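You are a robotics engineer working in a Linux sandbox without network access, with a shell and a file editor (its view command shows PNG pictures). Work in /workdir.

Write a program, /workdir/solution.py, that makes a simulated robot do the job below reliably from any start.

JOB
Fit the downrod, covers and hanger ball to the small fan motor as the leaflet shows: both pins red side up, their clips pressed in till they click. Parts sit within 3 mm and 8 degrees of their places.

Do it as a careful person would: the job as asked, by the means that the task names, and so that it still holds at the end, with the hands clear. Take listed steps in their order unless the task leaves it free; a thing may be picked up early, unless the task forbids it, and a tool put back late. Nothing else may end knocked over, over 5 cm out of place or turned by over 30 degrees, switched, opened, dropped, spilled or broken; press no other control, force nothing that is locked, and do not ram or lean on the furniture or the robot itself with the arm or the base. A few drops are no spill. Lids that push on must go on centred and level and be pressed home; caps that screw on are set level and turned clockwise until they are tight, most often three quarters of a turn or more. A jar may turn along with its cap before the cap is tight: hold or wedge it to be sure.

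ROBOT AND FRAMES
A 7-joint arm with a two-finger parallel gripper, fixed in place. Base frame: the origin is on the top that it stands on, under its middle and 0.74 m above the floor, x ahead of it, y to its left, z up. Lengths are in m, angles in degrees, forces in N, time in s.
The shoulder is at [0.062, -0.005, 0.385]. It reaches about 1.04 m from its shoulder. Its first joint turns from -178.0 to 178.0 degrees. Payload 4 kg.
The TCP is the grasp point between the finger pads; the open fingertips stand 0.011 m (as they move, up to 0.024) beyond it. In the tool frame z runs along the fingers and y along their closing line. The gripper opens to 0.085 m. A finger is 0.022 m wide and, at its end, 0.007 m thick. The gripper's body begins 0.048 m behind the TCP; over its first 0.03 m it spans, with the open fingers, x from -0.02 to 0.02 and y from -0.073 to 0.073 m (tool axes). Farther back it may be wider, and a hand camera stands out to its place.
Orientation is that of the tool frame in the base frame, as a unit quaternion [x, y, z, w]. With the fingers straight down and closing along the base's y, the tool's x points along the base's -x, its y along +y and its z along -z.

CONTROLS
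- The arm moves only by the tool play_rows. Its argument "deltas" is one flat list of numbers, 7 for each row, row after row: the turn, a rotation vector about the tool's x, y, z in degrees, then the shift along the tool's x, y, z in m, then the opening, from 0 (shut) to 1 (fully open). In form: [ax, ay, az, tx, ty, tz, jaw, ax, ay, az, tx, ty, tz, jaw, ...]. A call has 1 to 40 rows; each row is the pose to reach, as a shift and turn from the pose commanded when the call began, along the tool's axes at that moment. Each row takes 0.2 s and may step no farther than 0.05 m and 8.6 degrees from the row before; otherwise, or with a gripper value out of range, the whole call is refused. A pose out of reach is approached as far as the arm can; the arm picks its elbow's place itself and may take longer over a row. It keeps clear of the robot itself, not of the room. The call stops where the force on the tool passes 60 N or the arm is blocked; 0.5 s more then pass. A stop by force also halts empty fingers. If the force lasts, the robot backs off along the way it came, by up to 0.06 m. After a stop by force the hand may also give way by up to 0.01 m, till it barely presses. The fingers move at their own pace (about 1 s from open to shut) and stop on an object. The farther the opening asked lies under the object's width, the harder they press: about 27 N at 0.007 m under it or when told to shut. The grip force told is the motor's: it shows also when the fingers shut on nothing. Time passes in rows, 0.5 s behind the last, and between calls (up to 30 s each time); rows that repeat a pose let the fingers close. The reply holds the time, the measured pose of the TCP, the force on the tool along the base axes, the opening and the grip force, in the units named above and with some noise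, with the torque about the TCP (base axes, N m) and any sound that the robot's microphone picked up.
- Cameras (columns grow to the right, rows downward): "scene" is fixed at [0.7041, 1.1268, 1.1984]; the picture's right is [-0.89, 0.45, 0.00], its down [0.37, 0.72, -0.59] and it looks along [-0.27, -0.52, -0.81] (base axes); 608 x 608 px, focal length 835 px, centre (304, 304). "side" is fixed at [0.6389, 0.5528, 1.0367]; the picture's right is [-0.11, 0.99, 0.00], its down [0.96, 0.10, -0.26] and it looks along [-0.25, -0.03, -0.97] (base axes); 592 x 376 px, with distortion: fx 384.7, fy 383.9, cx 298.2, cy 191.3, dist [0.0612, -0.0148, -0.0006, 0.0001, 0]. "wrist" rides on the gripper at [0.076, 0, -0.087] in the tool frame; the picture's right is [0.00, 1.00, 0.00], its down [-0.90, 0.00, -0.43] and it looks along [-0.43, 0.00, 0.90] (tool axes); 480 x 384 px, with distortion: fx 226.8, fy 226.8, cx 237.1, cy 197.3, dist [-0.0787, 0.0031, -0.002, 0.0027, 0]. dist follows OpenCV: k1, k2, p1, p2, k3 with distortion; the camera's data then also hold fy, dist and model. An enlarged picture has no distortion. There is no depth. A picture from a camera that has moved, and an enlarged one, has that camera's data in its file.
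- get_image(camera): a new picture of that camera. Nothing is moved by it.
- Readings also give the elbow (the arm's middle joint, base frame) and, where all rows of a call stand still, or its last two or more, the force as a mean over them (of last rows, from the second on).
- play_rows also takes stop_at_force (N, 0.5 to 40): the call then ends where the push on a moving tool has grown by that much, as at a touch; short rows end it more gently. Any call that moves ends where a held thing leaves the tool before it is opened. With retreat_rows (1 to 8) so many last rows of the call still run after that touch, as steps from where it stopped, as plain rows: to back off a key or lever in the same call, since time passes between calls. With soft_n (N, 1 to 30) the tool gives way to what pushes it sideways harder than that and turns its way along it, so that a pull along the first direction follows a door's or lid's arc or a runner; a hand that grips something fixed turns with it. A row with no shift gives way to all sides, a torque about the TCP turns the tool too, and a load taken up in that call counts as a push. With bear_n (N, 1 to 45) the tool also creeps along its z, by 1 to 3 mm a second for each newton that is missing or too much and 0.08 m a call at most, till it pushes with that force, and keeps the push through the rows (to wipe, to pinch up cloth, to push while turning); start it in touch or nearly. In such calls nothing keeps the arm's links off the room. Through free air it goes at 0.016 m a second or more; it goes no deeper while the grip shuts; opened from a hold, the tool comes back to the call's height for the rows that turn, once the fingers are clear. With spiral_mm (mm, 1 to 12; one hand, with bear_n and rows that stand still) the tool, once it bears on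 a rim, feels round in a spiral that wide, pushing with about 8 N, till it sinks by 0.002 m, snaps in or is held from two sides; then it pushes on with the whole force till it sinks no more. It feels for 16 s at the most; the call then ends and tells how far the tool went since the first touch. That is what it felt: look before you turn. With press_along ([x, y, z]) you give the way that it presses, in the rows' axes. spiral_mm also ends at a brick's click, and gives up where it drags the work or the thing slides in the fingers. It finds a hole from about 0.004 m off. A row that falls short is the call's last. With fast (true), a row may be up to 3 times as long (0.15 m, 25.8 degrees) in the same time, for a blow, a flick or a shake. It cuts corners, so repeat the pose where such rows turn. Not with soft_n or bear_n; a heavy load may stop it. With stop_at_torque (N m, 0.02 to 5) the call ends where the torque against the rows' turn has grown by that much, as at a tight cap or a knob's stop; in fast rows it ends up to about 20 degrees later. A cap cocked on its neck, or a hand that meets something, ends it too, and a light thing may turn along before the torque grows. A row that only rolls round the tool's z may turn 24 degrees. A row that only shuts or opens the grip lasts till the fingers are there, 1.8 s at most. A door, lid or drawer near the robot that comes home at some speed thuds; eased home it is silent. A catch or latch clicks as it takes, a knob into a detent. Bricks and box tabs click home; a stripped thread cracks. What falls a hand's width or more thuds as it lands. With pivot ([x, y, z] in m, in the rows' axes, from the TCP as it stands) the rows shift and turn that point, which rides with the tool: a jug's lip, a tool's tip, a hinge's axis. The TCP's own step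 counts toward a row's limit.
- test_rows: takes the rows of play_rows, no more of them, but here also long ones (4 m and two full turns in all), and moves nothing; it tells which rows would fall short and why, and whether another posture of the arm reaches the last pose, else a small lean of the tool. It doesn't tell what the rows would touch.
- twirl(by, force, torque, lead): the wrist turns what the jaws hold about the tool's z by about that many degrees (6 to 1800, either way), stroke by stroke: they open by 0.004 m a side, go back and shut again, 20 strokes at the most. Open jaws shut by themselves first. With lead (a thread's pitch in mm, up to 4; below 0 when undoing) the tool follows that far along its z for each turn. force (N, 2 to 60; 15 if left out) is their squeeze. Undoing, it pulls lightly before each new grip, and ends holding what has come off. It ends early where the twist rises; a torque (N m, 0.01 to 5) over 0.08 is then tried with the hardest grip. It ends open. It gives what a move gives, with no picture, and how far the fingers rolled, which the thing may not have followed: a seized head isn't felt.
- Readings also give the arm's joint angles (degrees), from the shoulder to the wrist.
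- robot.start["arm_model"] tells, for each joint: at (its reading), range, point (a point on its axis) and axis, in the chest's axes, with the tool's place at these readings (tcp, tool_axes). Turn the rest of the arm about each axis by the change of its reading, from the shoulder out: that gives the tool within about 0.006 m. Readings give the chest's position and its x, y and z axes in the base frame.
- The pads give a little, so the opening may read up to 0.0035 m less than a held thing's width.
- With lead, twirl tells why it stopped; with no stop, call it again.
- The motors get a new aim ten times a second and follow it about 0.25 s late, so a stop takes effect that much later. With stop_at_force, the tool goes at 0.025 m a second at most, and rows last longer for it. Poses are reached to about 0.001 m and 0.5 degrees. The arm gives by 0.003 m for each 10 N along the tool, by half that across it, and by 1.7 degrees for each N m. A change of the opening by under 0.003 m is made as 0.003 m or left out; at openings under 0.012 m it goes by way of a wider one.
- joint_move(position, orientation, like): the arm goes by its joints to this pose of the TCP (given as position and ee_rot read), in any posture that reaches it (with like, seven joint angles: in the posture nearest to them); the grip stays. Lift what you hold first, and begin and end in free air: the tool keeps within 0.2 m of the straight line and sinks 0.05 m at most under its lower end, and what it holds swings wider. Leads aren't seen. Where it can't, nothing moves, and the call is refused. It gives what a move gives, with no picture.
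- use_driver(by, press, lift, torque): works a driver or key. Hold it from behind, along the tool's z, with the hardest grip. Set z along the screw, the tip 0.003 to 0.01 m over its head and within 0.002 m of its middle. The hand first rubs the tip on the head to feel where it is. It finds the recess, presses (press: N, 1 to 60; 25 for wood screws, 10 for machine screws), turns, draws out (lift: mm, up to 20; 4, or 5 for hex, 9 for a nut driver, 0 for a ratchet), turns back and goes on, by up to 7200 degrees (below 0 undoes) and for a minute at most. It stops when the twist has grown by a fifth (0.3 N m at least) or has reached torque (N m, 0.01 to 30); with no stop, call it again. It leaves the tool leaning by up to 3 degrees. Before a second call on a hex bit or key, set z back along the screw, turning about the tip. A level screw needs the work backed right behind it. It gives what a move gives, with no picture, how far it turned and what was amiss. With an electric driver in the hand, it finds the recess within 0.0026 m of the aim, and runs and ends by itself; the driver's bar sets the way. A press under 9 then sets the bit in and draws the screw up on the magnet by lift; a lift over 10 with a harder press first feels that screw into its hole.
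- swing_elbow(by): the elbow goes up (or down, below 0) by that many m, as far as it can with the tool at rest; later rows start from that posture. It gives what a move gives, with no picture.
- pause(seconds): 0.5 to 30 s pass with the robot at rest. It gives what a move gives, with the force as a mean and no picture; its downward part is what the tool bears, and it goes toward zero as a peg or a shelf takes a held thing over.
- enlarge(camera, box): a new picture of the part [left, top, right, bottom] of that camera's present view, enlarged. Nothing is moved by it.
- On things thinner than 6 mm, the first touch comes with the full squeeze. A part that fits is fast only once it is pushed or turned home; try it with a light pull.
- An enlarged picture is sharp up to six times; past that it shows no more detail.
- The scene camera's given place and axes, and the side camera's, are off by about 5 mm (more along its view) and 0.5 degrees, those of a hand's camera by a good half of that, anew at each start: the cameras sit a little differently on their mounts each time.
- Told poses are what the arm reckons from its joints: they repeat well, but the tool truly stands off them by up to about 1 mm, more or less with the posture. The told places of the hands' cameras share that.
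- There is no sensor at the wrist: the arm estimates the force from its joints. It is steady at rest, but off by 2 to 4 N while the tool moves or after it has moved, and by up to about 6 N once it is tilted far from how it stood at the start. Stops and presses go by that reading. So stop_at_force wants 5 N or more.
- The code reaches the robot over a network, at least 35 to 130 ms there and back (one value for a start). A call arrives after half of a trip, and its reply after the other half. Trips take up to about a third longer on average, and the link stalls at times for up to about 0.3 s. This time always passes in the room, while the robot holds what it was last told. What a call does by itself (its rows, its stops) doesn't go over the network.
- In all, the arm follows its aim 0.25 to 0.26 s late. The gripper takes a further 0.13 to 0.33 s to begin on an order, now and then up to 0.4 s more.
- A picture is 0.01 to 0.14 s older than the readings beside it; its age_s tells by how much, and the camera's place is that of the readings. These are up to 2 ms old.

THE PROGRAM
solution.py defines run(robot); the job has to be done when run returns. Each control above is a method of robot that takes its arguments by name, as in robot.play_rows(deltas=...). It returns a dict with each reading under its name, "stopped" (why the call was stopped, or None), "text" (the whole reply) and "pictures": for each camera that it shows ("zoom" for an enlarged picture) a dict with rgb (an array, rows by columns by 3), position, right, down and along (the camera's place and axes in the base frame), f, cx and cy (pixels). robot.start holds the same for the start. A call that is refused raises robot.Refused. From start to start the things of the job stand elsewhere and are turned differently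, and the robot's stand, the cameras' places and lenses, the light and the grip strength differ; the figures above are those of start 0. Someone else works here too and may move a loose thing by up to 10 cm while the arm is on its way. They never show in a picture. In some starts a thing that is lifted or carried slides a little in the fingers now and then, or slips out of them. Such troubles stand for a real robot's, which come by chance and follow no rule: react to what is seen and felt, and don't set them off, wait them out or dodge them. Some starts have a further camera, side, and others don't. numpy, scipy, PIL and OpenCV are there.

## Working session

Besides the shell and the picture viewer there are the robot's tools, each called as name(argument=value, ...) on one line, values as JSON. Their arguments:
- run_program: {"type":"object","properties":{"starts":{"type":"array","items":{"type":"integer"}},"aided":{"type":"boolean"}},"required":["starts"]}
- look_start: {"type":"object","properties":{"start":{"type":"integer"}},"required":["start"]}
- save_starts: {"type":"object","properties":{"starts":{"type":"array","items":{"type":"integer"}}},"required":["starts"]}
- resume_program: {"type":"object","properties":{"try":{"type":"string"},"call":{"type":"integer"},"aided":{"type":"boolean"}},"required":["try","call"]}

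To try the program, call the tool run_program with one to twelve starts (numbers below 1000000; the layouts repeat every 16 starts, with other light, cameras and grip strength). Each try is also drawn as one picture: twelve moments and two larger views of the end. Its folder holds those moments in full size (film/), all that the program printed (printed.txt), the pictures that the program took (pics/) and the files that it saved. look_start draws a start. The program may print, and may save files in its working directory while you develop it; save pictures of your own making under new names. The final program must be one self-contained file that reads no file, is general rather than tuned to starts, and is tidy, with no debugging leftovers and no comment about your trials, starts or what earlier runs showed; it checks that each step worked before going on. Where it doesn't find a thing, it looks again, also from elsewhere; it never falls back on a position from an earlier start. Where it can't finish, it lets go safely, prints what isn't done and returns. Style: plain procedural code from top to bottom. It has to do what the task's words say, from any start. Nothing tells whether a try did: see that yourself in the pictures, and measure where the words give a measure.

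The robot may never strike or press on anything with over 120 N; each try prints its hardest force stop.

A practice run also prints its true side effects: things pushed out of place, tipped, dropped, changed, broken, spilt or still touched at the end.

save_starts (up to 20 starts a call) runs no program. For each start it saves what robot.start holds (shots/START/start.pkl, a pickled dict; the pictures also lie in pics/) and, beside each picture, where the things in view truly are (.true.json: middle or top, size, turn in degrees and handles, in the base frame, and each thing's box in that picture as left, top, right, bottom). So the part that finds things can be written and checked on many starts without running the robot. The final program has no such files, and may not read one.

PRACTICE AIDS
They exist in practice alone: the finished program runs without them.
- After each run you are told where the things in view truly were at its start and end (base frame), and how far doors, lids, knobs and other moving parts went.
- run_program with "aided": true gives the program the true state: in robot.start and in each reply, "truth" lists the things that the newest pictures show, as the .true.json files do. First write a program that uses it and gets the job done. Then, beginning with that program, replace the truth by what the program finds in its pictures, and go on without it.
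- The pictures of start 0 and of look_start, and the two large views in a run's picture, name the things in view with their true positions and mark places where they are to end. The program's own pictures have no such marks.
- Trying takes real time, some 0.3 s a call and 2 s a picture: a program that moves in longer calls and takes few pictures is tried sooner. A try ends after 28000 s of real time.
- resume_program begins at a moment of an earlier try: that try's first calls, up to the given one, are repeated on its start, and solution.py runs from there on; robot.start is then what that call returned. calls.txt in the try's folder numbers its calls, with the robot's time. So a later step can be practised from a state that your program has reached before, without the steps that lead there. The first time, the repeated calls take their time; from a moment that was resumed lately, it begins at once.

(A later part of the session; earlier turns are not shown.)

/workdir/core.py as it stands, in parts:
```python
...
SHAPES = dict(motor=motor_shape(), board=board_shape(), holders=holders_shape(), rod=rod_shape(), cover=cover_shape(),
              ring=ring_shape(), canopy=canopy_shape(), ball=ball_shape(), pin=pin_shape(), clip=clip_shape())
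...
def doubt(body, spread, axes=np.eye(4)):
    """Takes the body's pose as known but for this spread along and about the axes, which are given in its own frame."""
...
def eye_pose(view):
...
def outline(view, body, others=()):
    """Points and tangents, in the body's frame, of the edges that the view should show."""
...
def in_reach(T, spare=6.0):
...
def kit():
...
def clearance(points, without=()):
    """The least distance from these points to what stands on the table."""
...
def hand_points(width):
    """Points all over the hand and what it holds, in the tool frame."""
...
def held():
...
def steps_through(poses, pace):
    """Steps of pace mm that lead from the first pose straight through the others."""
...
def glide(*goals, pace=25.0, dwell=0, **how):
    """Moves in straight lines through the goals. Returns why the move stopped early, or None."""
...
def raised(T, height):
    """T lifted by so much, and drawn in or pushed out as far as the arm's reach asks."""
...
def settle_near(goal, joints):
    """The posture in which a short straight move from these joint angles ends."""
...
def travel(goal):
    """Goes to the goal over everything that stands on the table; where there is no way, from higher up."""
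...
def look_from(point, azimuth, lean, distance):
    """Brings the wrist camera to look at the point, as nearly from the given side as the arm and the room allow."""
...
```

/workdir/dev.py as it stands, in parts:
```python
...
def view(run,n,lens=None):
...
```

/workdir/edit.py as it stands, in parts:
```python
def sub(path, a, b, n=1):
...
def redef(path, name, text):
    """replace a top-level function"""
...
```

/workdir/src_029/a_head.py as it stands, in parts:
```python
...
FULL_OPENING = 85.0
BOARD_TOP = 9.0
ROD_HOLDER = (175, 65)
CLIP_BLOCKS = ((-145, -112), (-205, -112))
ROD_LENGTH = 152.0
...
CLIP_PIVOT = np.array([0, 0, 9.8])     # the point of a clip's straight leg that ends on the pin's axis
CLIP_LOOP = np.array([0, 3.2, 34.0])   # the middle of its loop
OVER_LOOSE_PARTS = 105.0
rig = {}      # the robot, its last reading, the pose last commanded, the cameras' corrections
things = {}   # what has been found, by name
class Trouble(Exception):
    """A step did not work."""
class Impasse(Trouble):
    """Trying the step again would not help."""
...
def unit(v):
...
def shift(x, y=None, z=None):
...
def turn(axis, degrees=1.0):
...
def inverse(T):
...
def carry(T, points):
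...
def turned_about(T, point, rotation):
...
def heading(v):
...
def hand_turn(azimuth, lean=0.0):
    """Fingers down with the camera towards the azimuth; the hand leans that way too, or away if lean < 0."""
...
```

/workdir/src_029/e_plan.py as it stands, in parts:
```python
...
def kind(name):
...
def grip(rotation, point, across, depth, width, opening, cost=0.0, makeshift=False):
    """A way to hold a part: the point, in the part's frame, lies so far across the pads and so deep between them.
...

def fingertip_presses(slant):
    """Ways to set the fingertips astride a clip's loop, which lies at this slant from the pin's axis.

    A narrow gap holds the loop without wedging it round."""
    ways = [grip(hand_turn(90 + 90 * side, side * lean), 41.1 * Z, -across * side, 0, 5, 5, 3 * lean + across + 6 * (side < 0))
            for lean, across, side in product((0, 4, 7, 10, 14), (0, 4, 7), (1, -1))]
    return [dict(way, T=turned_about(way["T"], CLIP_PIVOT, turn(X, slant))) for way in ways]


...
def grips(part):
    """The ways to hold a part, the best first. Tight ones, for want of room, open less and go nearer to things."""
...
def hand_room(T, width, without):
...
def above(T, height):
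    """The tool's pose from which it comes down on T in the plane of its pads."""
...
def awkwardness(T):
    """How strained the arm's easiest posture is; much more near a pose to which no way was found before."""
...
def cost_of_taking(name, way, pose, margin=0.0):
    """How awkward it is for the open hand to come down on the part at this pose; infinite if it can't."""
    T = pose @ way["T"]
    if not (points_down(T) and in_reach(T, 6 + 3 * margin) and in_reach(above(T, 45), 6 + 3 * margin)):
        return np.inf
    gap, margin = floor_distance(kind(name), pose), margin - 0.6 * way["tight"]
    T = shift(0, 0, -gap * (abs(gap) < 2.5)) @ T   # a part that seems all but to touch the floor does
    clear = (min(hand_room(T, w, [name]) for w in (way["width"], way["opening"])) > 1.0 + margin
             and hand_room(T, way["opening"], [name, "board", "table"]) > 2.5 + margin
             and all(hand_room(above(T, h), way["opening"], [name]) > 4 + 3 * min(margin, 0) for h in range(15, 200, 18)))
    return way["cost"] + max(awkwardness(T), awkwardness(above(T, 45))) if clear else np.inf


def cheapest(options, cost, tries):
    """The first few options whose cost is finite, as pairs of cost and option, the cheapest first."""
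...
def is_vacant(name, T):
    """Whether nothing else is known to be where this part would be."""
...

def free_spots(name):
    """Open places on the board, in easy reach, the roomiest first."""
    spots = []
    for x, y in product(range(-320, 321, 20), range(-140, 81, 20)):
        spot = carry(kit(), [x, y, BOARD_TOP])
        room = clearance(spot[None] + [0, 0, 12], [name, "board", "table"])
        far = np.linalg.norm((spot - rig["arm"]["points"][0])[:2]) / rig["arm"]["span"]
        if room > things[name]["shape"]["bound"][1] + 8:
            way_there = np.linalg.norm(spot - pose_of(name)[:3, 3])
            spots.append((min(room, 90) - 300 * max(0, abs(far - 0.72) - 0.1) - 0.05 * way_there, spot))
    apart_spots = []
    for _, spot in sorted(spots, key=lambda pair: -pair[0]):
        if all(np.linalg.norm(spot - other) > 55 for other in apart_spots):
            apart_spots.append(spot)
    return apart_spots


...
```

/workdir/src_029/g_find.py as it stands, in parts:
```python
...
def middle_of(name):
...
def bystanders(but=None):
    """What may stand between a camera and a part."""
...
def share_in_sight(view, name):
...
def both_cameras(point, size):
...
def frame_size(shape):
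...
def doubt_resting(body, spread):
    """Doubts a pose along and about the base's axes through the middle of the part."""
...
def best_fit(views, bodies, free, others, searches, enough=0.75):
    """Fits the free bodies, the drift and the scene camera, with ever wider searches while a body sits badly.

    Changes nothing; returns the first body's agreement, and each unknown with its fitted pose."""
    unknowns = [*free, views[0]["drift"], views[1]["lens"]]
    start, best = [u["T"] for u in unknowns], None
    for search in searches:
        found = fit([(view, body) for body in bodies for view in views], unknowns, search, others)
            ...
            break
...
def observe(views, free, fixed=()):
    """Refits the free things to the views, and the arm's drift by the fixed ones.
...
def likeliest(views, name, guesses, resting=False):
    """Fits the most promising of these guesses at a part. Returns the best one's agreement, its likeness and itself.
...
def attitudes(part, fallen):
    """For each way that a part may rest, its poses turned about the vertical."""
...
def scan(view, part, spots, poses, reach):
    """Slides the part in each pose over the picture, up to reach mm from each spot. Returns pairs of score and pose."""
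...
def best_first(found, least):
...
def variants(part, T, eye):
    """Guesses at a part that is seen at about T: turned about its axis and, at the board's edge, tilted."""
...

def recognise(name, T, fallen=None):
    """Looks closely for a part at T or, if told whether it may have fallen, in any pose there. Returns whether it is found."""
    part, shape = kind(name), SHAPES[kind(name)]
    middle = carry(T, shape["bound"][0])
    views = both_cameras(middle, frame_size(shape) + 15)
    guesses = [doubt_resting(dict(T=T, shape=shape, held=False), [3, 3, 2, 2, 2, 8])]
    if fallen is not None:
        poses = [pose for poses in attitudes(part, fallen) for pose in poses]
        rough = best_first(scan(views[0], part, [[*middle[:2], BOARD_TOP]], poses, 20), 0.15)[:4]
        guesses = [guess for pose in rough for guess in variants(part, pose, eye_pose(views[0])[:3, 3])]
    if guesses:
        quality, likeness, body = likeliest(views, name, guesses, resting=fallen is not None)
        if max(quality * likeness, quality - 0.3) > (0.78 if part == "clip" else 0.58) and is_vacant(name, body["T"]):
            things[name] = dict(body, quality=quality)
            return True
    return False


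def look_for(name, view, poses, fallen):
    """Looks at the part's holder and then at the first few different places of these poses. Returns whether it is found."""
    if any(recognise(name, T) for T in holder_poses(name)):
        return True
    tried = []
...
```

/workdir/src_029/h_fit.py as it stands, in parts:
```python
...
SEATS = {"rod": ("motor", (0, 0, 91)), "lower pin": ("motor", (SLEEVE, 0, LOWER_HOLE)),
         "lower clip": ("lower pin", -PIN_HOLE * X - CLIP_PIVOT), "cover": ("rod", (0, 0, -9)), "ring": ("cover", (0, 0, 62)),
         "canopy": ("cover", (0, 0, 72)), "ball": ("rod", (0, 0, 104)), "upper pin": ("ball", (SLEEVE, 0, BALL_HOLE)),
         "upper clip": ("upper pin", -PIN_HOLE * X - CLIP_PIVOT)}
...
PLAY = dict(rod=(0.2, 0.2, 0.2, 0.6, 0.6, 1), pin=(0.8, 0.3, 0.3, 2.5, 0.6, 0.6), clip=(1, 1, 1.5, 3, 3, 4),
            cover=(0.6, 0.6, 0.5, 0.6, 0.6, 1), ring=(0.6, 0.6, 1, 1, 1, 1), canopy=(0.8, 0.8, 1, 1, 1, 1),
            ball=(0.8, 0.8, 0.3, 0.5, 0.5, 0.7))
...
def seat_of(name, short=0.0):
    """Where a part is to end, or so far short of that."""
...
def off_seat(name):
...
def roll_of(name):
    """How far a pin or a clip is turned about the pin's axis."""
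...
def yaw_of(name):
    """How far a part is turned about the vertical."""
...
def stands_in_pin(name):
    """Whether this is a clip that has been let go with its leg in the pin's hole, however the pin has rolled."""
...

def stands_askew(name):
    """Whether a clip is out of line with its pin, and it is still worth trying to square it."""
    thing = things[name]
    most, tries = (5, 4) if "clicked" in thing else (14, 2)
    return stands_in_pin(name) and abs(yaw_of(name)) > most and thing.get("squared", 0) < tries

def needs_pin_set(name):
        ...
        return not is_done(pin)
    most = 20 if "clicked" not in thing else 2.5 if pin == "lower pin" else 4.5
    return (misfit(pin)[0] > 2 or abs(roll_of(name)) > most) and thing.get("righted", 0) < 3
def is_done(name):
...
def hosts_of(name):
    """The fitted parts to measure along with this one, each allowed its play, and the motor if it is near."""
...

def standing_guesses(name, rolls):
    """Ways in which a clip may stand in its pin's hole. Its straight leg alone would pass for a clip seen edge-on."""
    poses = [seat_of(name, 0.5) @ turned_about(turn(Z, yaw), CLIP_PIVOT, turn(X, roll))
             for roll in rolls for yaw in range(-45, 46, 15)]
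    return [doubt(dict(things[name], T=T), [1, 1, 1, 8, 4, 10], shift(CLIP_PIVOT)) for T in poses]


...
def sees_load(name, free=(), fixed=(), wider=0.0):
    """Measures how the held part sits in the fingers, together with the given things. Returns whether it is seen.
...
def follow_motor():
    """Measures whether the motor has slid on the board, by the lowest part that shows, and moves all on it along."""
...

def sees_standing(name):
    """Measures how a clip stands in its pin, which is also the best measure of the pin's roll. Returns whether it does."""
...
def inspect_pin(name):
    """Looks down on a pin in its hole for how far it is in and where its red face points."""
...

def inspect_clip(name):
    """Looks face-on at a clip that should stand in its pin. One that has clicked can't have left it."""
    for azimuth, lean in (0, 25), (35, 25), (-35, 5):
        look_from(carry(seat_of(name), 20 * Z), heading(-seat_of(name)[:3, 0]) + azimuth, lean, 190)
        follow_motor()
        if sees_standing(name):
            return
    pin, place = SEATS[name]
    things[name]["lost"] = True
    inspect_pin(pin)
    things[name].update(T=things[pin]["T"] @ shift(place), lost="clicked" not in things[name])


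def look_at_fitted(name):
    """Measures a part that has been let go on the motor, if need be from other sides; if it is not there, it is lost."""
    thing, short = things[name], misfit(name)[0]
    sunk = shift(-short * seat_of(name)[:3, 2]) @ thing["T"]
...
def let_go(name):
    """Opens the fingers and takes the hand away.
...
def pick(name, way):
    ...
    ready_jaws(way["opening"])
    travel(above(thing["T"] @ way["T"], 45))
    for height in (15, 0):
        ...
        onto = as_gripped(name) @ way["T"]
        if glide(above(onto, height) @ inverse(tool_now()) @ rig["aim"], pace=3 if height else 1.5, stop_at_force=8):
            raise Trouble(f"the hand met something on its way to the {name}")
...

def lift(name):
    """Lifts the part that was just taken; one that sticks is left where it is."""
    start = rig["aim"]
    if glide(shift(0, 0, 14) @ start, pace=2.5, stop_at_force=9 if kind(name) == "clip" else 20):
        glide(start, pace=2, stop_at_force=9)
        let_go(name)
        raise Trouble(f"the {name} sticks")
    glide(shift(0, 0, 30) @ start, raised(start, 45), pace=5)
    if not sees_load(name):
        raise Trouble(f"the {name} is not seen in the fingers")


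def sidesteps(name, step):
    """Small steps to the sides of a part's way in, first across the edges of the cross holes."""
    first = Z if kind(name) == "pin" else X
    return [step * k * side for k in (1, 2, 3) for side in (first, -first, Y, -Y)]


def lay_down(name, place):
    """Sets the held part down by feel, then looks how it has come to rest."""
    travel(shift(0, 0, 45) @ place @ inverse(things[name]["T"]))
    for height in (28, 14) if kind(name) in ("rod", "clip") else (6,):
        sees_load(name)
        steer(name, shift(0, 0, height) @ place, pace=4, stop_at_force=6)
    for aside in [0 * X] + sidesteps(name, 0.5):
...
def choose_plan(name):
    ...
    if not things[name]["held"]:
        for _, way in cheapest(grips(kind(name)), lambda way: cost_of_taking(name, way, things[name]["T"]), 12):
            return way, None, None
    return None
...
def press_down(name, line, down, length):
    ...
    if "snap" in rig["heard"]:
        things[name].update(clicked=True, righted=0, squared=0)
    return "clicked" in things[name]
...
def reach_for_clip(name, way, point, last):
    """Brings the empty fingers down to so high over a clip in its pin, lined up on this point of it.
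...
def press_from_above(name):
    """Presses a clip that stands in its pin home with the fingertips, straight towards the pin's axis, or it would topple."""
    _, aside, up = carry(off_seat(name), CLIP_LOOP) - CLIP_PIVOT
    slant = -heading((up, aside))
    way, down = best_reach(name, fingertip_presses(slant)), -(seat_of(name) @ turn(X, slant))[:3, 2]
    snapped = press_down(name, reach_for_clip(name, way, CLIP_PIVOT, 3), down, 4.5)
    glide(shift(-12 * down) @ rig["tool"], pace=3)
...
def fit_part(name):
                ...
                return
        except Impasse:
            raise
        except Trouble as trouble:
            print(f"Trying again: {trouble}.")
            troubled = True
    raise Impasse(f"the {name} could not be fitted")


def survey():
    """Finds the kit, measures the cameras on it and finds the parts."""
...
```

View /workdir/v/a.png

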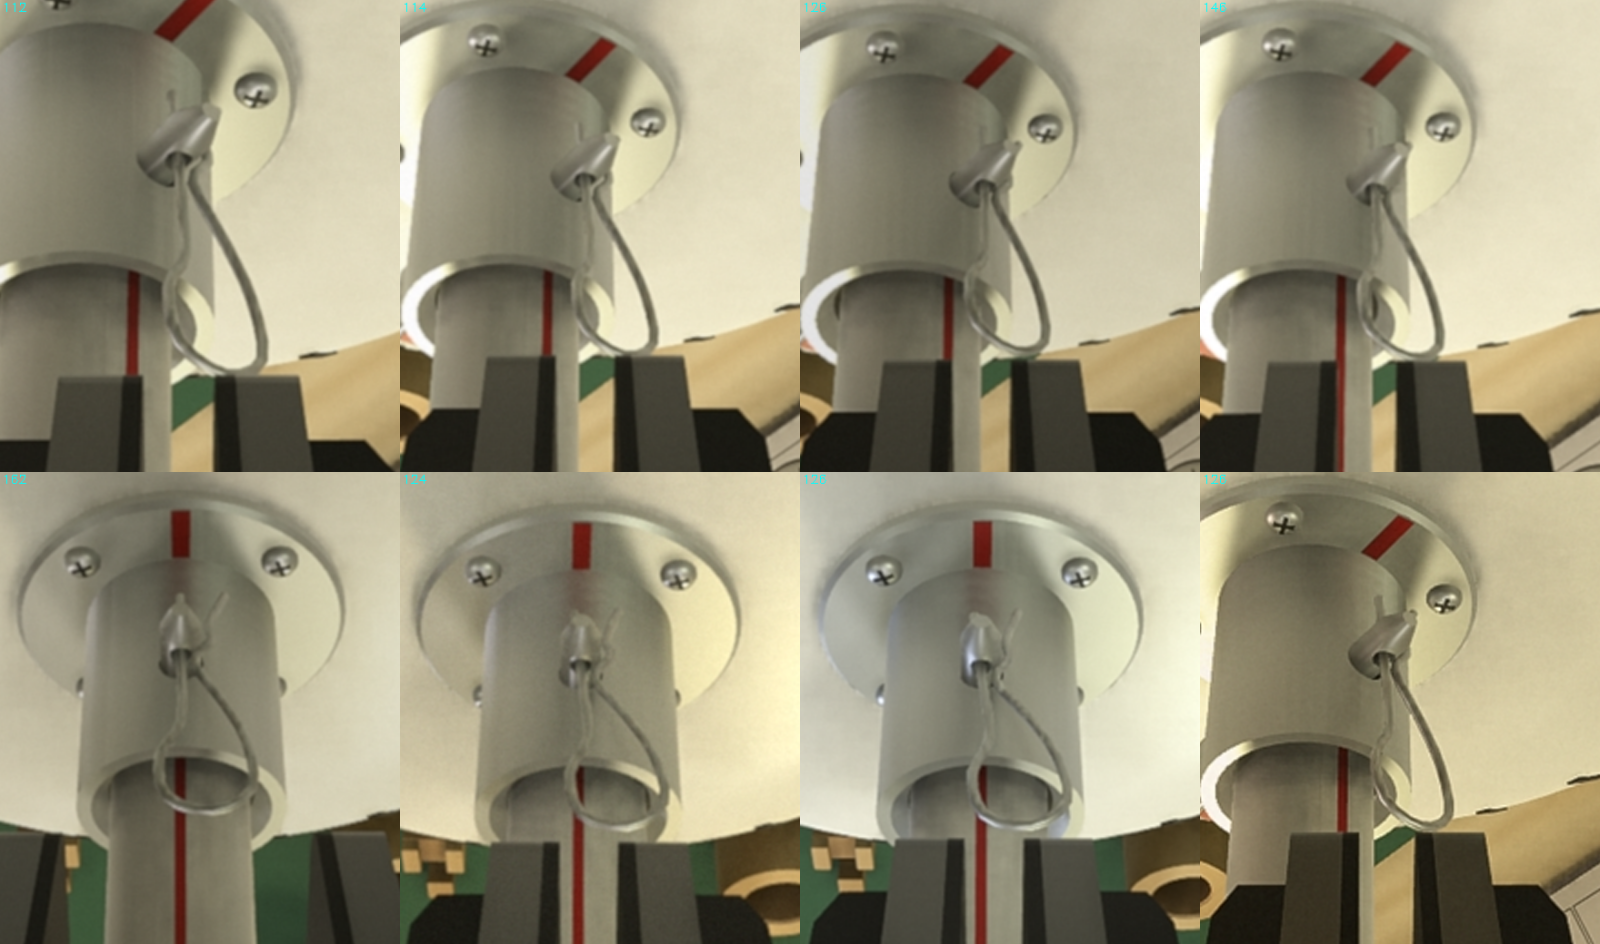

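```bash
cd /workdir; for f in $(grep -l "INJECT yaw" runs/02[57]_*/log.txt); do echo $f; grep -A400 "INJECT yaw" $f | grep "INJECT yaw\|>> square_up\|TRUE spring\|^DONE.*clip" | head -7 | cut -c1-110| sed 's/  */ /g'; done; python3 -m t.tr3 029_start218 ">> square_up lower" 2 22
```

```text
runs/025_start179/log.txt
INJECT yaw
TRUE spring clip [-19.5 4.1 118. ] yaw 0.1 tilt 1
DONE lower clip [0.3 1.6 5.5] [-19.8 -0.6 97.1] [-2.7 0.2 -3.9]
runs/025_start180/log.txt
INJECT yaw
TRUE spring clip [-20.3 2.1 117.9] yaw -0.1 tilt 10
runs/025_start181/log.txt
INJECT yaw
TRUE spring clip [-21.1 2.4 117.9] yaw -1.9 tilt 7
TRUE spring clip [-21.1 3.9 116.9] yaw -0.9 tilt 0
DONE lower clip [3.4 1.6 1.6] [-21.4 2.1 99.2] [-0.5 -0.4 1.1]
INJECT yaw
TRUE spring clip [-19.7 5.3 237.9] yaw -4.9 tilt 1
DONE upper clip [0.5 3.8 3.4] [-19.7 2.6 217. ] [-7.3 -0.7 0.8]
>> square_up lower clip
  mv [-67.6, -0.5, 191.6] [-178.3, 25.1, -179.7] F [-0.6, -1.0, 2.1] w 15.2 
  mv [-67.6, -0.5, 191.6] [-178.3, 25.1, -179.7] F [-0.6, -0.9, 2.1] w 6.8 
  mv [-67.6, -1.0, 340.4] [-178.3, 25.0, -179.6] F [-1.0, -2.6, 0.5] w 6.8 
  mv [-33.2, 26.4, 181.6] [104.2, 25.2, -179.9] F [2.6, -2.0, -0.6] w 6.8 
     v250 pin [0.0, 0.0, 107.0] t0 y0 | clip [-21.2, 2.8, 117.0] t0 y15
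  mv [-34.0, 26.8, 161.4] [104.1, 24.8, 179.9] F [0.6, -1.6, 2.2] w 6.8 
     v252 pin [0.0, 0.0, 107.0] t0 y0 | clip [-21.2, 2.8, 117.0] t0 y15
  mv [-33.3, 27.3, 146.9] [104.6, 24.7, 179.8] F [0.1, -0.8, 0.6] w 6.8 
  mv [-32.4, 27.7, 147.0] [104.6, 24.8, 179.7] F [4.6, -1.2, -0.4] w 1.2 
  mv [-27.2, 28.1, 146.9] [91.0, 25.0, 179.8] F [1.4, -0.3, -0.5] w 1.2 
>> let_go lower clip
  mv [-27.2, 28.1, 146.9] [91.0, 25.0, 179.8] F [1.4, -0.4, -0.5] w 5.9 
  mv [-26.5, 31.8, 164.2] [90.9, 25.0, 179.8] F [2.1, -1.2, -0.5] w 6.5 
  mv [-27.9, 53.9, 209.7] [91.0, 25.0, 179.8] F [1.9, -0.3, -0.4] w 6.5 
>> inspect_clip lower clip
  mv [-27.6, 53.1, 310.4] [91.0, 25.0, 179.8] F [2.8, 0.2, -1.4] w 5.9 
  mv [-68.6, 0.9, 192.1] [-179.5, 25.2, 179.9] F [0.1, -0.7, 0.7] w 6.5 
     v254 pin [0.0, 0.0, 107.0] t1 y0 | clip [-21.2, 2.8, 117.0] t1 y15
     v256 pin [0.0, 0.0, 107.0] t1 y0 | clip [-21.2, 2.8, 117.0] t1 y15
        est lower clip [-26.8 1.1 97. ] [15.5 0.4 0.9] misfit [ 0.1 0.1 15. ]
>> square_up lower clip
```

```bash
cd /workdir; python3 -m t.tr3 029_start218 ">> find_hole lower" 1 48
```

```text
>> find_hole lower clip
  mv [-25.9, 29.1, 154.2] [90.9, 25.2, 179.4] F [2.3, 0.3, 0.1] w 1.2 
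     v226 pin [0.0, 0.0, 107.0] t0 y0 | clip [-21.2, 4.2, 124.0] t1 y2
        est lower clip [-25.4 2.1 102.8] [ 1.2 -0.2 0.2] misfit [5.9 0.4 0.3]
>> press_down lower clip 3.420235050532213
  mv [-25.6, 29.1, 153.2] [90.9, 25.2, 179.4] F [1.3, -0.6, -0.6] w 1.2 
  mv [-25.3, 27.7, 151.9] [90.9, 25.2, 179.4] F [1.5, -0.8, 1.1] w 1.2 
  mv [-25.0, 28.9, 150.7] [90.9, 25.2, 179.4] F [2.3, -0.1, 0.2] w 1.2 
  mv [-25.0, 28.9, 149.7] [90.9, 25.2, 179.3] F [0.9, 0.4, 0.8] w 1.2 
  mv [-26.1, 28.5, 149.6] [90.9, 25.2, 179.3] F [2.8, -0.5, 0.5] w 1.2 
     v228 pin [0.0, 0.0, 107.0] t1 y0 | clip [-21.2, 2.8, 119.0] t1 y3
>> let_go lower clip
  mv [-26.0, 28.2, 150.0] [90.6, 25.5, 179.5] F [2.4, 0.6, -0.4] w 5.9 
  mv [-26.3, 32.3, 167.0] [90.5, 25.5, 179.3] F [0.6, 0.3, -1.1] w 5.9 
  mv [-26.4, 32.5, 217.4] [90.5, 25.5, 179.3] F [2.3, -0.2, -2.5] w 5.9 
>> inspect_clip lower clip
  mv [-25.9, 32.3, 340.5] [90.6, 25.6, 179.2] F [1.8, -0.3, -1.9] w 5.9 
  mv [-66.4, 2.1, 191.8] [-179.2, 25.3, 179.8] F [-0.7, -1.1, 0.7] w 5.9 
     v230 pin [0.0, 0.0, 107.0] t0 y0 | clip [-21.9, 3.5, 118.0] t6 y18
     v232 pin [0.0, 0.0, 107.0] t0 y0 | clip [-21.9, 3.5, 118.0] t6 y18
        est lower clip [-25. 0.4 97.9] [16. -2.8 -5.1] misfit [ 1. 1.9 16.3]
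>> square_up lower clip
  mv [-66.3, 2.1, 192.2] [-178.9, 25.1, -179.7] F [-0.5, -1.6, 1.8] w 15.2 
  mv [-66.3, 2.1, 192.2] [-178.9, 25.1, -179.7] F [-0.5, -1.6, 1.8] w 6.5 
  mv [-66.4, 1.4, 340.2] [-178.8, 24.9, -179.6] F [-0.5, -1.1, 0.2] w 6.5 
  mv [-34.8, 29.5, 181.2] [106.2, 32.1, -179.6] F [2.6, -1.0, 1.0] w 6.5 
     v234 pin [0.0, 0.0, 107.0] t0 y0 | clip [-21.9, 3.5, 118.0] t6 y18
  mv [-35.0, 29.2, 158.7] [106.0, 32.0, 179.9] F [4.5, -0.4, 0.9] w 6.5 
     v236 pin [0.0, 0.0, 107.0] t0 y0 | clip [-21.9, 3.5, 118.0] t6 y18
  mv [-34.8, 28.8, 145.8] [105.8, 31.9, 179.9] F [3.4, -1.7, 0.7] w 6.5 
  mv [-34.7, 29.2, 145.7] [106.0, 32.2, 179.6] F [3.1, -0.3, 1.6] w 1.5 
  mv [-27.5, 31.0, 146.0] [90.6, 32.0, 179.3] F [3.3, -0.5, -1.7] w 1.5 
>> let_go lower clip
  mv [-27.6, 31.3, 145.1] [90.9, 31.8, 179.9] F [2.0, 0.9, 0.5] w 5.3 
  mv [-27.2, 34.4, 162.8] [90.8, 31.8, 179.8] F [2.0, -0.8, -0.5] w 5.3 
  mv [-27.4, 34.7, 212.8] [90.8, 31.8, 179.8] F [2.3, -1.7, -0.7] w 5.3 
>> inspect_clip lower clip
  mv [-27.2, 34.7, 340.3] [90.8, 31.8, 179.8] F [2.8, -0.1, -0.2] w 5.3 
  mv [-68.6, 0.8, 192.0] [-179.1, 25.0, -179.8] F [1.1, 0.1, 1.0] w 5.3 
     v238 pin [0.0, 0.0, 107.0] t1 y0 | clip [-21.9, 3.5, 118.0] t6 y12
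     v240 pin [0.0, 0.0, 107.0] t1 y0 | clip [-21.9, 3.5, 118.0] t6 y12
        est lower clip [-26. -0. 98.2] [12.9 -1.1 -5.7] misfit [ 1.3 1.3 13.6]
>> press_from_above lower clip
  mv [-68.6, 0.4, 340.1] [-179.1, 25.0, -179.8] F [0.3, -0.6, 0.9] w 5.3 
  mv [-35.5, 11.4, 197.1] [1.3, -4.1, 168.4] F [1.3, -0.3, 0.2] w 5.3 
     v242 pin [0.0, 0.0, 107.0] t1 y0 | clip [-21.9, 3.5, 118.0] t6 y12
  mv [-34.4, 12.3, 175.2] [2.1, -3.9, 167.9] F [1.3, -0.6, 1.0] w 5.3 
     v244 pin [0.0, 0.0, 107.0] t1 y0 | clip [-21.9, 3.5, 118.0] t6 y12
```

```bash
cd /workdir; cat edit.py; cat > /tmp/e1.py <<'E'
from edit import *
# --- recognition
redef('g_find.py','recognise','''def recognise(name, T, fallen=None):
    """Looks closely for a part at T or, if told whether it may have fallen, in any pose there. Returns whether it is found."""
    part, shape = kind(name), SHAPES[kind(name)]
    middle = carry(T, shape["bound"][0])
    views = both_cameras(middle, frame_size(shape) + 15)
    guesses = [doubt_resting(dict(T=T, shape=shape, held=False), [3, 3, 2, 2, 2, 8])]
    if fallen is not None:
        poses = [pose for poses in attitudes(part, fallen) for pose in poses]
        rough = best_first(scan(views[0], part, [[*middle[:2], BOARD_TOP]], poses, 20), 0.15)[:4]
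        guesses = [guess for pose in rough for guess in variants(part, pose, eye_pose(views[0])[:3, 3])]
    if not guesses:
        return False
    quality, likeness, body = likeliest(views, name, guesses, resting=fallen is not None)
    if part == "pin":   # the gleam along its shank passes for an edge
        nudged = [turned_about(body["T"], body["T"][:3, 3], turn(Z, yaw)) for yaw in np.linspace(-7, 7, 5)]
        quality, likeness, body = likeliest(views, name, [doubt_resting(dict(body, T=T), [2, 2, 2, 3, 3, 4]) for T in nudged], True)
    alike = max(quality * likeness, quality - 0.3) > (0.78 if part == "clip" else 0.6)
    in_view = sum(len(outline(view, body, bystanders(name))[0]) for view in views) > 0.5 * len(shape["lines"])
    if found := alike and in_view and is_vacant(name, body["T"]):
        things[name] = dict(body, quality=quality)
    return found
''')
sub('g_find.py','''    unknowns = [*free, views[0]["drift"], views[1]["lens"]]''','''    unknowns = [*free, views[1]["lens"], *(view["drift"] for view in views[::2])]''')
sub('g_find.py','''    """Fits the free bodies, the drift and the scene camera, with ever wider searches while a body sits badly.

''','''    """Fits the free bodies, the drift and the scene camera to pairs of views, searching wider while a body sits badly.

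''')
# --- clips
redef('h_fit.py','stands_askew','''def stands_askew(name):
    """Whether a clip is out of line with its pin, and it is still worth trying to square it. Once clicked it can't turn."""
    thing = things[name]
    return stands_in_pin(name) and "clicked" not in thing and abs(yaw_of(name)) > 5 + thing.get("squared", 0)
''')
sub('h_fit.py','2.5 if pin == "lower pin" else 4.5','2.5 if pin == "lower pin" else 5.5')
redef('h_fit.py','standing_guesses','''def standing_guesses(name, rolls):
    """Ways in which a clip may stand in its pin's hole. Its straight leg alone would pass for a clip seen edge-on."""
    yaws, play = ((0,), 3) if "clicked" in things[name] else (range(-30, 31, 15), 10)
    poses = [seat_of(name, 0.5) @ turned_about(turn(Z, yaw), CLIP_PIVOT, turn(X, roll)) for roll in rolls for yaw in yaws]
    return [doubt(dict(things[name], T=T), [1, 1, 1, 8, 3, play], shift(CLIP_PIVOT)) for T in poses]
''')
redef('h_fit.py','sees_standing','''def sees_standing(name, views):
    """Measures how a clip stands in its pin, which is also the best measure of the pin's roll. Returns whether it does."""
    thing, pin = things[name], SEATS[name][0]
    quality, _, body = likeliest(views, name, standing_guesses(name, range(-12, 13, 6)))
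    if quality < 0.8:
        quality, _, body = likeliest(views, name, standing_guesses(name, range(-110, 111, 10)))
    thing.update(T=body["T"], lost=quality < 0.7)
    if not stands_in_pin(name):
        return False
    things[pin].update(T=things[pin]["T"] @ turn(X, roll_of(name) - roll_of(pin) + (0 if "clicked" in thing else 5)), lost=False)
    free, fixed = hosts_of(name)
    doubt(thing, PLAY["clip"], shift(CLIP_PIVOT))
    thing["quality"] = observe(views, [name, *free], fixed)
    return stands_in_pin(name)
''')
redef('h_fit.py','inspect_clip','''def inspect_clip(name):
    """Looks at a clip that should stand in its pin: face-on and, if that leaves open how it is turned, from the side.

    One that has clicked can't have left its pin, nor that its hole."""
    (pin, place), clicked, views = SEATS[name], "clicked" in things[name], []
    for azimuth, lean in (0, 25), (65, 15), (-65, 15):
        look_from(carry(seat_of(name), 20 * Z), heading(-seat_of(name)[:3, 0]) + azimuth, lean, 190)
        follow_motor()
        views = both_cameras(carry(seat_of(name), 18 * Z), 100) + views
        if sees_standing(name, views) and (clicked or len(views) > 2 or share_in_sight(views[1], name) > 0.4):
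            return
    things[name]["lost"] = True
    inspect_pin(pin)
    things[pin]["lost"] &= not clicked
    things[name].update(T=things[pin]["T"] @ shift(place), lost=not clicked)
''')
sub('h_fit.py','things[name].update(clicked=True, righted=0, squared=0)','things[name].update(clicked=True, righted=0)')
sub('h_fit.py','reach_for_clip(name, way, CLIP_PIVOT, 3), down, 4.5)','reach_for_clip(name, way, CLIP_PIVOT, 3), down, 7)')
sub('h_fit.py','''    _, aside, up = carry(off_seat(name), CLIP_LOOP) - CLIP_PIVOT
''','''    _, aside, up = carry(off_seat(name), CLIP_TOP) - CLIP_PIVOT
''')
sub('a_head.py','CLIP_LOOP = np.array([0, 3.2, 34.0])   # the middle of its loop','CLIP_TOP = np.array([0, 3.6, 41.2])    # the top of its loop')
redef('e_plan.py','fingertip_presses','''def fingertip_presses(slant):
    """Ways to set the shut fingertips on a clip's loop, whose top lies at this slant from the pin's axis."""
    top = CLIP_PIVOT + np.linalg.norm(CLIP_TOP - CLIP_PIVOT) * Z
    ways = [grip(hand_turn(90 + 90 * side, side * lean), top, -across * side, 0, 0, 0, 3 * lean + across + 6 * (side < 0))
            for lean, across, side in product((0, 4, 7, 10), (0, 4, 7), (1, -1))]
    return [dict(way, T=turned_about(way["T"], CLIP_PIVOT, turn(X, slant))) for way in ways]
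''')
sub('h_fit.py','''        except Impasse:
            raise
        except Trouble as trouble:
            print(f"Trying again: {trouble}.")
            troubled = True
    raise Impasse(f"the {name} could not be fitted")''','''        except Impasse:
            if held() or not is_done(name):
                raise
            return
        except Trouble as trouble:
            print(f"Trying again: {trouble}.")
            troubled = True
    if held() or not is_done(name):
        raise Impasse(f"the {name} could not be fitted")''')
# --- under the bulge
redef('e_plan.py','above','''def above(T, height, way):
    """The tool's pose from which it comes down on T in the plane of its pads; under an overhang, at last along its fingers."""
    along = min(height, 45) if way.get("ducks") else 0
    return shift((height - along) * unit(Z - T[2, 1] * T[:3, 1])) @ T @ shift(0, 0, -along)
''')
sub('e_plan.py','in_reach(above(T, 45), 6','in_reach(above(T, 45, way), 6')
sub('e_plan.py','''hand_room(above(T, h), way["opening"], [name]) > 4 + 3 * min(margin, 0) for h in range(15, 200, 18)))''','''hand_room(above(T, h, way), way["opening"], [name]) > 4 + 3 * min(margin, 0) for h in range(15, 200, 18)))''')
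sub('e_plan.py','awkwardness(above(T, 45)))','awkwardness(above(T, 45, way)))')
sub('h_fit.py','travel(above(thing["T"] @ way["T"], 45))','travel(above(thing["T"] @ way["T"], 45, way))')
sub('h_fit.py','glide(above(onto, height) @','glide(above(onto, height, way) @')
sub('h_fit.py','''        for _, way in cheapest(grips(kind(name)), lambda way: cost_of_taking(name, way, things[name]["T"]), 12):
''','''        ways = (dict(way, ducks=ducks) for ducks in (False, True) for way in grips(kind(name)))
        for _, way in cheapest(ways, lambda way: cost_of_taking(name, way, things[name]["T"]), 12):
''')
redef('h_fit.py','lift','''def lift(name):
    """Lifts the part that was just taken; one that sticks is left where it is."""
    start = rig["aim"]
    freed = start @ shift(0, 0, -30) if things[name]["way"].get("ducks") else shift(0, 0, 14) @ start
    if glide(freed, pace=2.5, stop_at_force=9 if kind(name) == "clip" else 20):
        glide(start, pace=2, stop_at_force=9)
        let_go(name)
        raise Trouble(f"the {name} sticks")
    glide(shift(0, 0, 16) @ freed, raised(freed, 31), pace=5)
    leave_the_edge(name)
    if not sees_load(name):
        raise Trouble(f"the {name} is not seen in the fingers")


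def leave_the_edge(name):
    """Carries a part that was lifted near the table's edge in over the board, as far as the way is clear."""
    start, middle, points = rig["aim"], middle_of(name), hand_points(rig["width"])
    steps = [length * turn(Z, azimuth)[:3, 0] for length in (30, 60, 90) for azimuth in range(0, 360, 20)]
    gains = [(safety(middle + step) - safety(middle) - 0.2 * np.linalg.norm(step), shift(step) @ start) for step in steps]
    for T in best_first(gains, 10) if carry(inverse(kit()), middle)[1] < TABLE_EDGE + 80 else []:
        if in_reach(T) and settle_near(T, rig["joints"]) is not None and all(
                clearance(carry(pose, points)) > 12 for pose in steps_through([start, T], 15)):
            return glide(T, pace=5, stop_at_force=10)
''')
sub('a_head.py','BOARD_TOP = 9.0\n','BOARD_TOP = 9.0\nTABLE_EDGE = -222.0\n')
sub('e_plan.py','''def free_spots(name):''','''def safety(point):
    """How far a point is from where a small part would be out of reach: past the table's edge or under the motor's rim."""
    x, y, _ = carry(inverse(kit()), point)
    return min(y - TABLE_EDGE, np.hypot(x, y) - 80, 110)


def free_spots(name):''')
sub('e_plan.py','spots.append((min(room, 90) - 300','spots.append((min(room, safety(spot) - 20) - 300')
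E
PYTHONPATH_OLD=1 python3 - < /tmp/e1.py && ./build.sh t/full.py && cat t/mock.py | head -70; cat t/trace.py | sed -n 1,200p | grep -n "_wrap\|def " | head -40
```

```text
def sub(path, a, b, n=1):
    path='/workdir/src/'+path if '/' not in path else path
    s=open(path).read(); assert s.count(a)==1 or (n==0 and s.count(a)), (path,s.count(a),a); open(path,'w').write(s.replace(a,b))
def redef(path, name, text):
    """replace a top-level function"""
    import re
    path='/workdir/src/'+path; s=open(path).read()
    m=re.search(r'^def %s\(.*?(?=^\S|\Z)'%name, s, re.S|re.M); 
    a=s.index('def %s('%name); m=re.compile(r'\n(?=\S)').search(s,a+4); b=m.end() if m else len(s)
    open(path,'w').write(s[:a]+(text.strip('\n')+('\n\n\n' if m else '\n') if text else '')+s[b:])
# kinematic dry run of the whole job on true layouts: perfect vision, joint_move always follows `like`
import sys,time,core
from dev import *
class Mock:
    class Refused(Exception): pass
    def reply(s,T,q,w=None):
        s.T,s.q=T,q
        return {'position':T[:3,3]/1000,'ee_rot':Rotation.from_matrix(T[:3,:3]).as_quat(),'width':s.w/1000,'joint angles':q,'force':[0,0,0],'stopped':None,'heard':'snap'}
    def joint_move(s,position,like,orientation):
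        T=shift(np.array(position)*1000); T[:3,:3]=Rotation.from_quat(orientation).as_matrix(); q=np.array(like)
        P=[chain(x)[0] for x in np.linspace(s.q,q,12)]
        s.notes.append((max(p[2,3] for p in P),max(p[2,2] for p in P),np.abs(q-s.q).max(),held(),np.round(q).astype(int)))
        return s.reply(T,q)
    def play_rows(s,deltas,**k):
        T0,q=s.T,s.q
        for r in np.reshape(deltas,(-1,7)):
            T=T0@shift(r[3:6]*1000)@turn(r[:3]); q2=settle_near(T,q)
            if q2 is None or beyond_range(q2,-0.5).any(): s.bad.append((s.step,None if q2 is None else np.round(q2).astype(int)))
            q=q if q2 is None else q2
            if s.step in SEATS:
                w1=max(r[6]*85,s.hold)
                c=min(hand_room(T,w,[s.step]) for w in np.linspace(s.w,w1,1 if abs(w1-s.w)<1 else 8))
                if c<s.least.get(s.step,(9,))[0]: s.least[s.step]=(round(c,1),sys._getframe(2).f_code.co_name,sys._getframe(3).f_code.co_name)
        s.w=max(r[6]*85,s.hold)
        return s.reply(T,q)
    def pause(s,seconds): return s.reply(s.T,s.q)
core.observe=lambda *a,**k: 0.9
core.both_cameras=lambda *a: [None,None]
core.likeliest=lambda v,n,g,**k:(0,0,g[0])
core.best_fit=lambda *a,**k:(0.9,[])
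core.recognise=lambda *a,**k: True
_share=core.share_in_sight
core.share_in_sight=lambda v,n: 1.0 if v is None else _share(v,n)
_st=core.stations_of
def st(name):
    r=_st(name)
    if 'clip' in name and r[0][2]!=44: print('   ',name,'station',r[0],core.shows_clip(name,[s for s in r if s[0]<0]),'cam',np.round(carry(inverse(kit()),camera_pose(rig['cameras']['scene'])[:3,3])))
    if name=='ball': print('    ball stations',len(r))
    return r
core.stations_of=st
_pt=core.plan_taking
def pt_(name,goals,*a):
    r=_pt(name,goals,*a)
    if r and (r[2] is not None or r[1]['short']): print('   ',name,'relay' if r[2] is not None else 'short',pt(inverse(kit())@r[2]) if r[2] is not None else '',('makeshift' if r[0]['makeshift'] else ''),'w %.0f'%r[0]['width'],pt(r[0]['T']))
    return r
core.plan_taking=pt_
_pick=core.pick
def pick(name,way):
    m=rig['robot']; m.hold=0; m.next=way['width']; return _pick(name,way)
core.pick=pick
_sj=core.set_jaws
def sj(o):
    m=rig['robot']
    if sys._getframe(1).f_code.co_name=='_pick' or sys._getframe(1).f_code.co_name=='pick': m.hold=m.next
    _sj(o)
core.set_jaws=sj
import os
def click_home(name):
    push(name,0 if not os.environ.get('WEAK') else 1.5,5)
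    if not os.environ.get('WEAK'): things[name]['clicked']=True
    if os.environ.get('ROLL'): rig['roll_next']=True
_ic=core.inspect_clip
def ic(name):
    _ic(name)
    if rig.pop('roll_next',0):
        pin=SEATS[name][0]; R=seat_of(pin)@turn(X,float(os.environ['ROLL']))@inverse(seat_of(pin))
        for n in (pin,name): things[n]['T']=R@things[n]['T']
core.inspect_clip=ic
_br=core.best_reach
def br(name,ways):
7:def log(*a):
10:def pose_text(T):
12:def in_kit(T):
15:    def __init__(s, robot): s.r = robot; s.start = robot.start; s.Refused = robot.Refused; s.n = 0
16:    def __getattr__(s, name):
17:        def call(**k):
32:def make_view(picture, camera):
40:def checkpoint(label):
44:def restore(robot, run, n):
50:def _wrap(name, after):
52:    def g(*a, **k):
60:_wrap('fit', lambda r, b, t, *a, **k: _last.update(found=r.round(2).tolist()))
61:def _obs(r, before, t, views, free, fixed=()):
67:_wrap('observe', _obs)
68:def _lik(r, before, t, views, name, guesses, resting=False):
70:_wrap('likeliest', _lik)
71:_wrap('recognise', lambda r, b, t, name, T, fallen=None: log('RECOGNISE', name, r, fallen, pose_text(in_kit(T)), 'cpu %.0f' % t))
72:_wrap('finds_it_slid', lambda r, b, t, name: log('SLID?', name, r))
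73:_wrap('stations_of', lambda r, b, t, name: log('STATIONS', name, np.round(r[:2]).tolist()) if 'clip' in name else None)
74:_wrap('shows_clip', lambda r, b, t, name, s: log('shows', s[0], r))
75:def _plan(r, before, t, name, goals, *a, **k):
77:_wrap('plan_taking', _plan)
78:_wrap('calibrate', lambda *a: log('CALIBRATE', _last['found'], pose_text(rig['lens']['wrist']['T'])))
79:_wrap('calibrate_scene_camera', lambda *a: log('SCENE', _last['found'], pose_text(rig['lens']['scene']['T'])))
80:_wrap('survey', lambda *a: checkpoint('survey'))
81:def _done(r, b, t, name):
83:_wrap('fit_part', _done)
84:def _announce(name):
86:    def g(*a, **k):
90:def _trouble(self, *a): log('TROUBLE', *a); Exception.__init__(self, *a)
```

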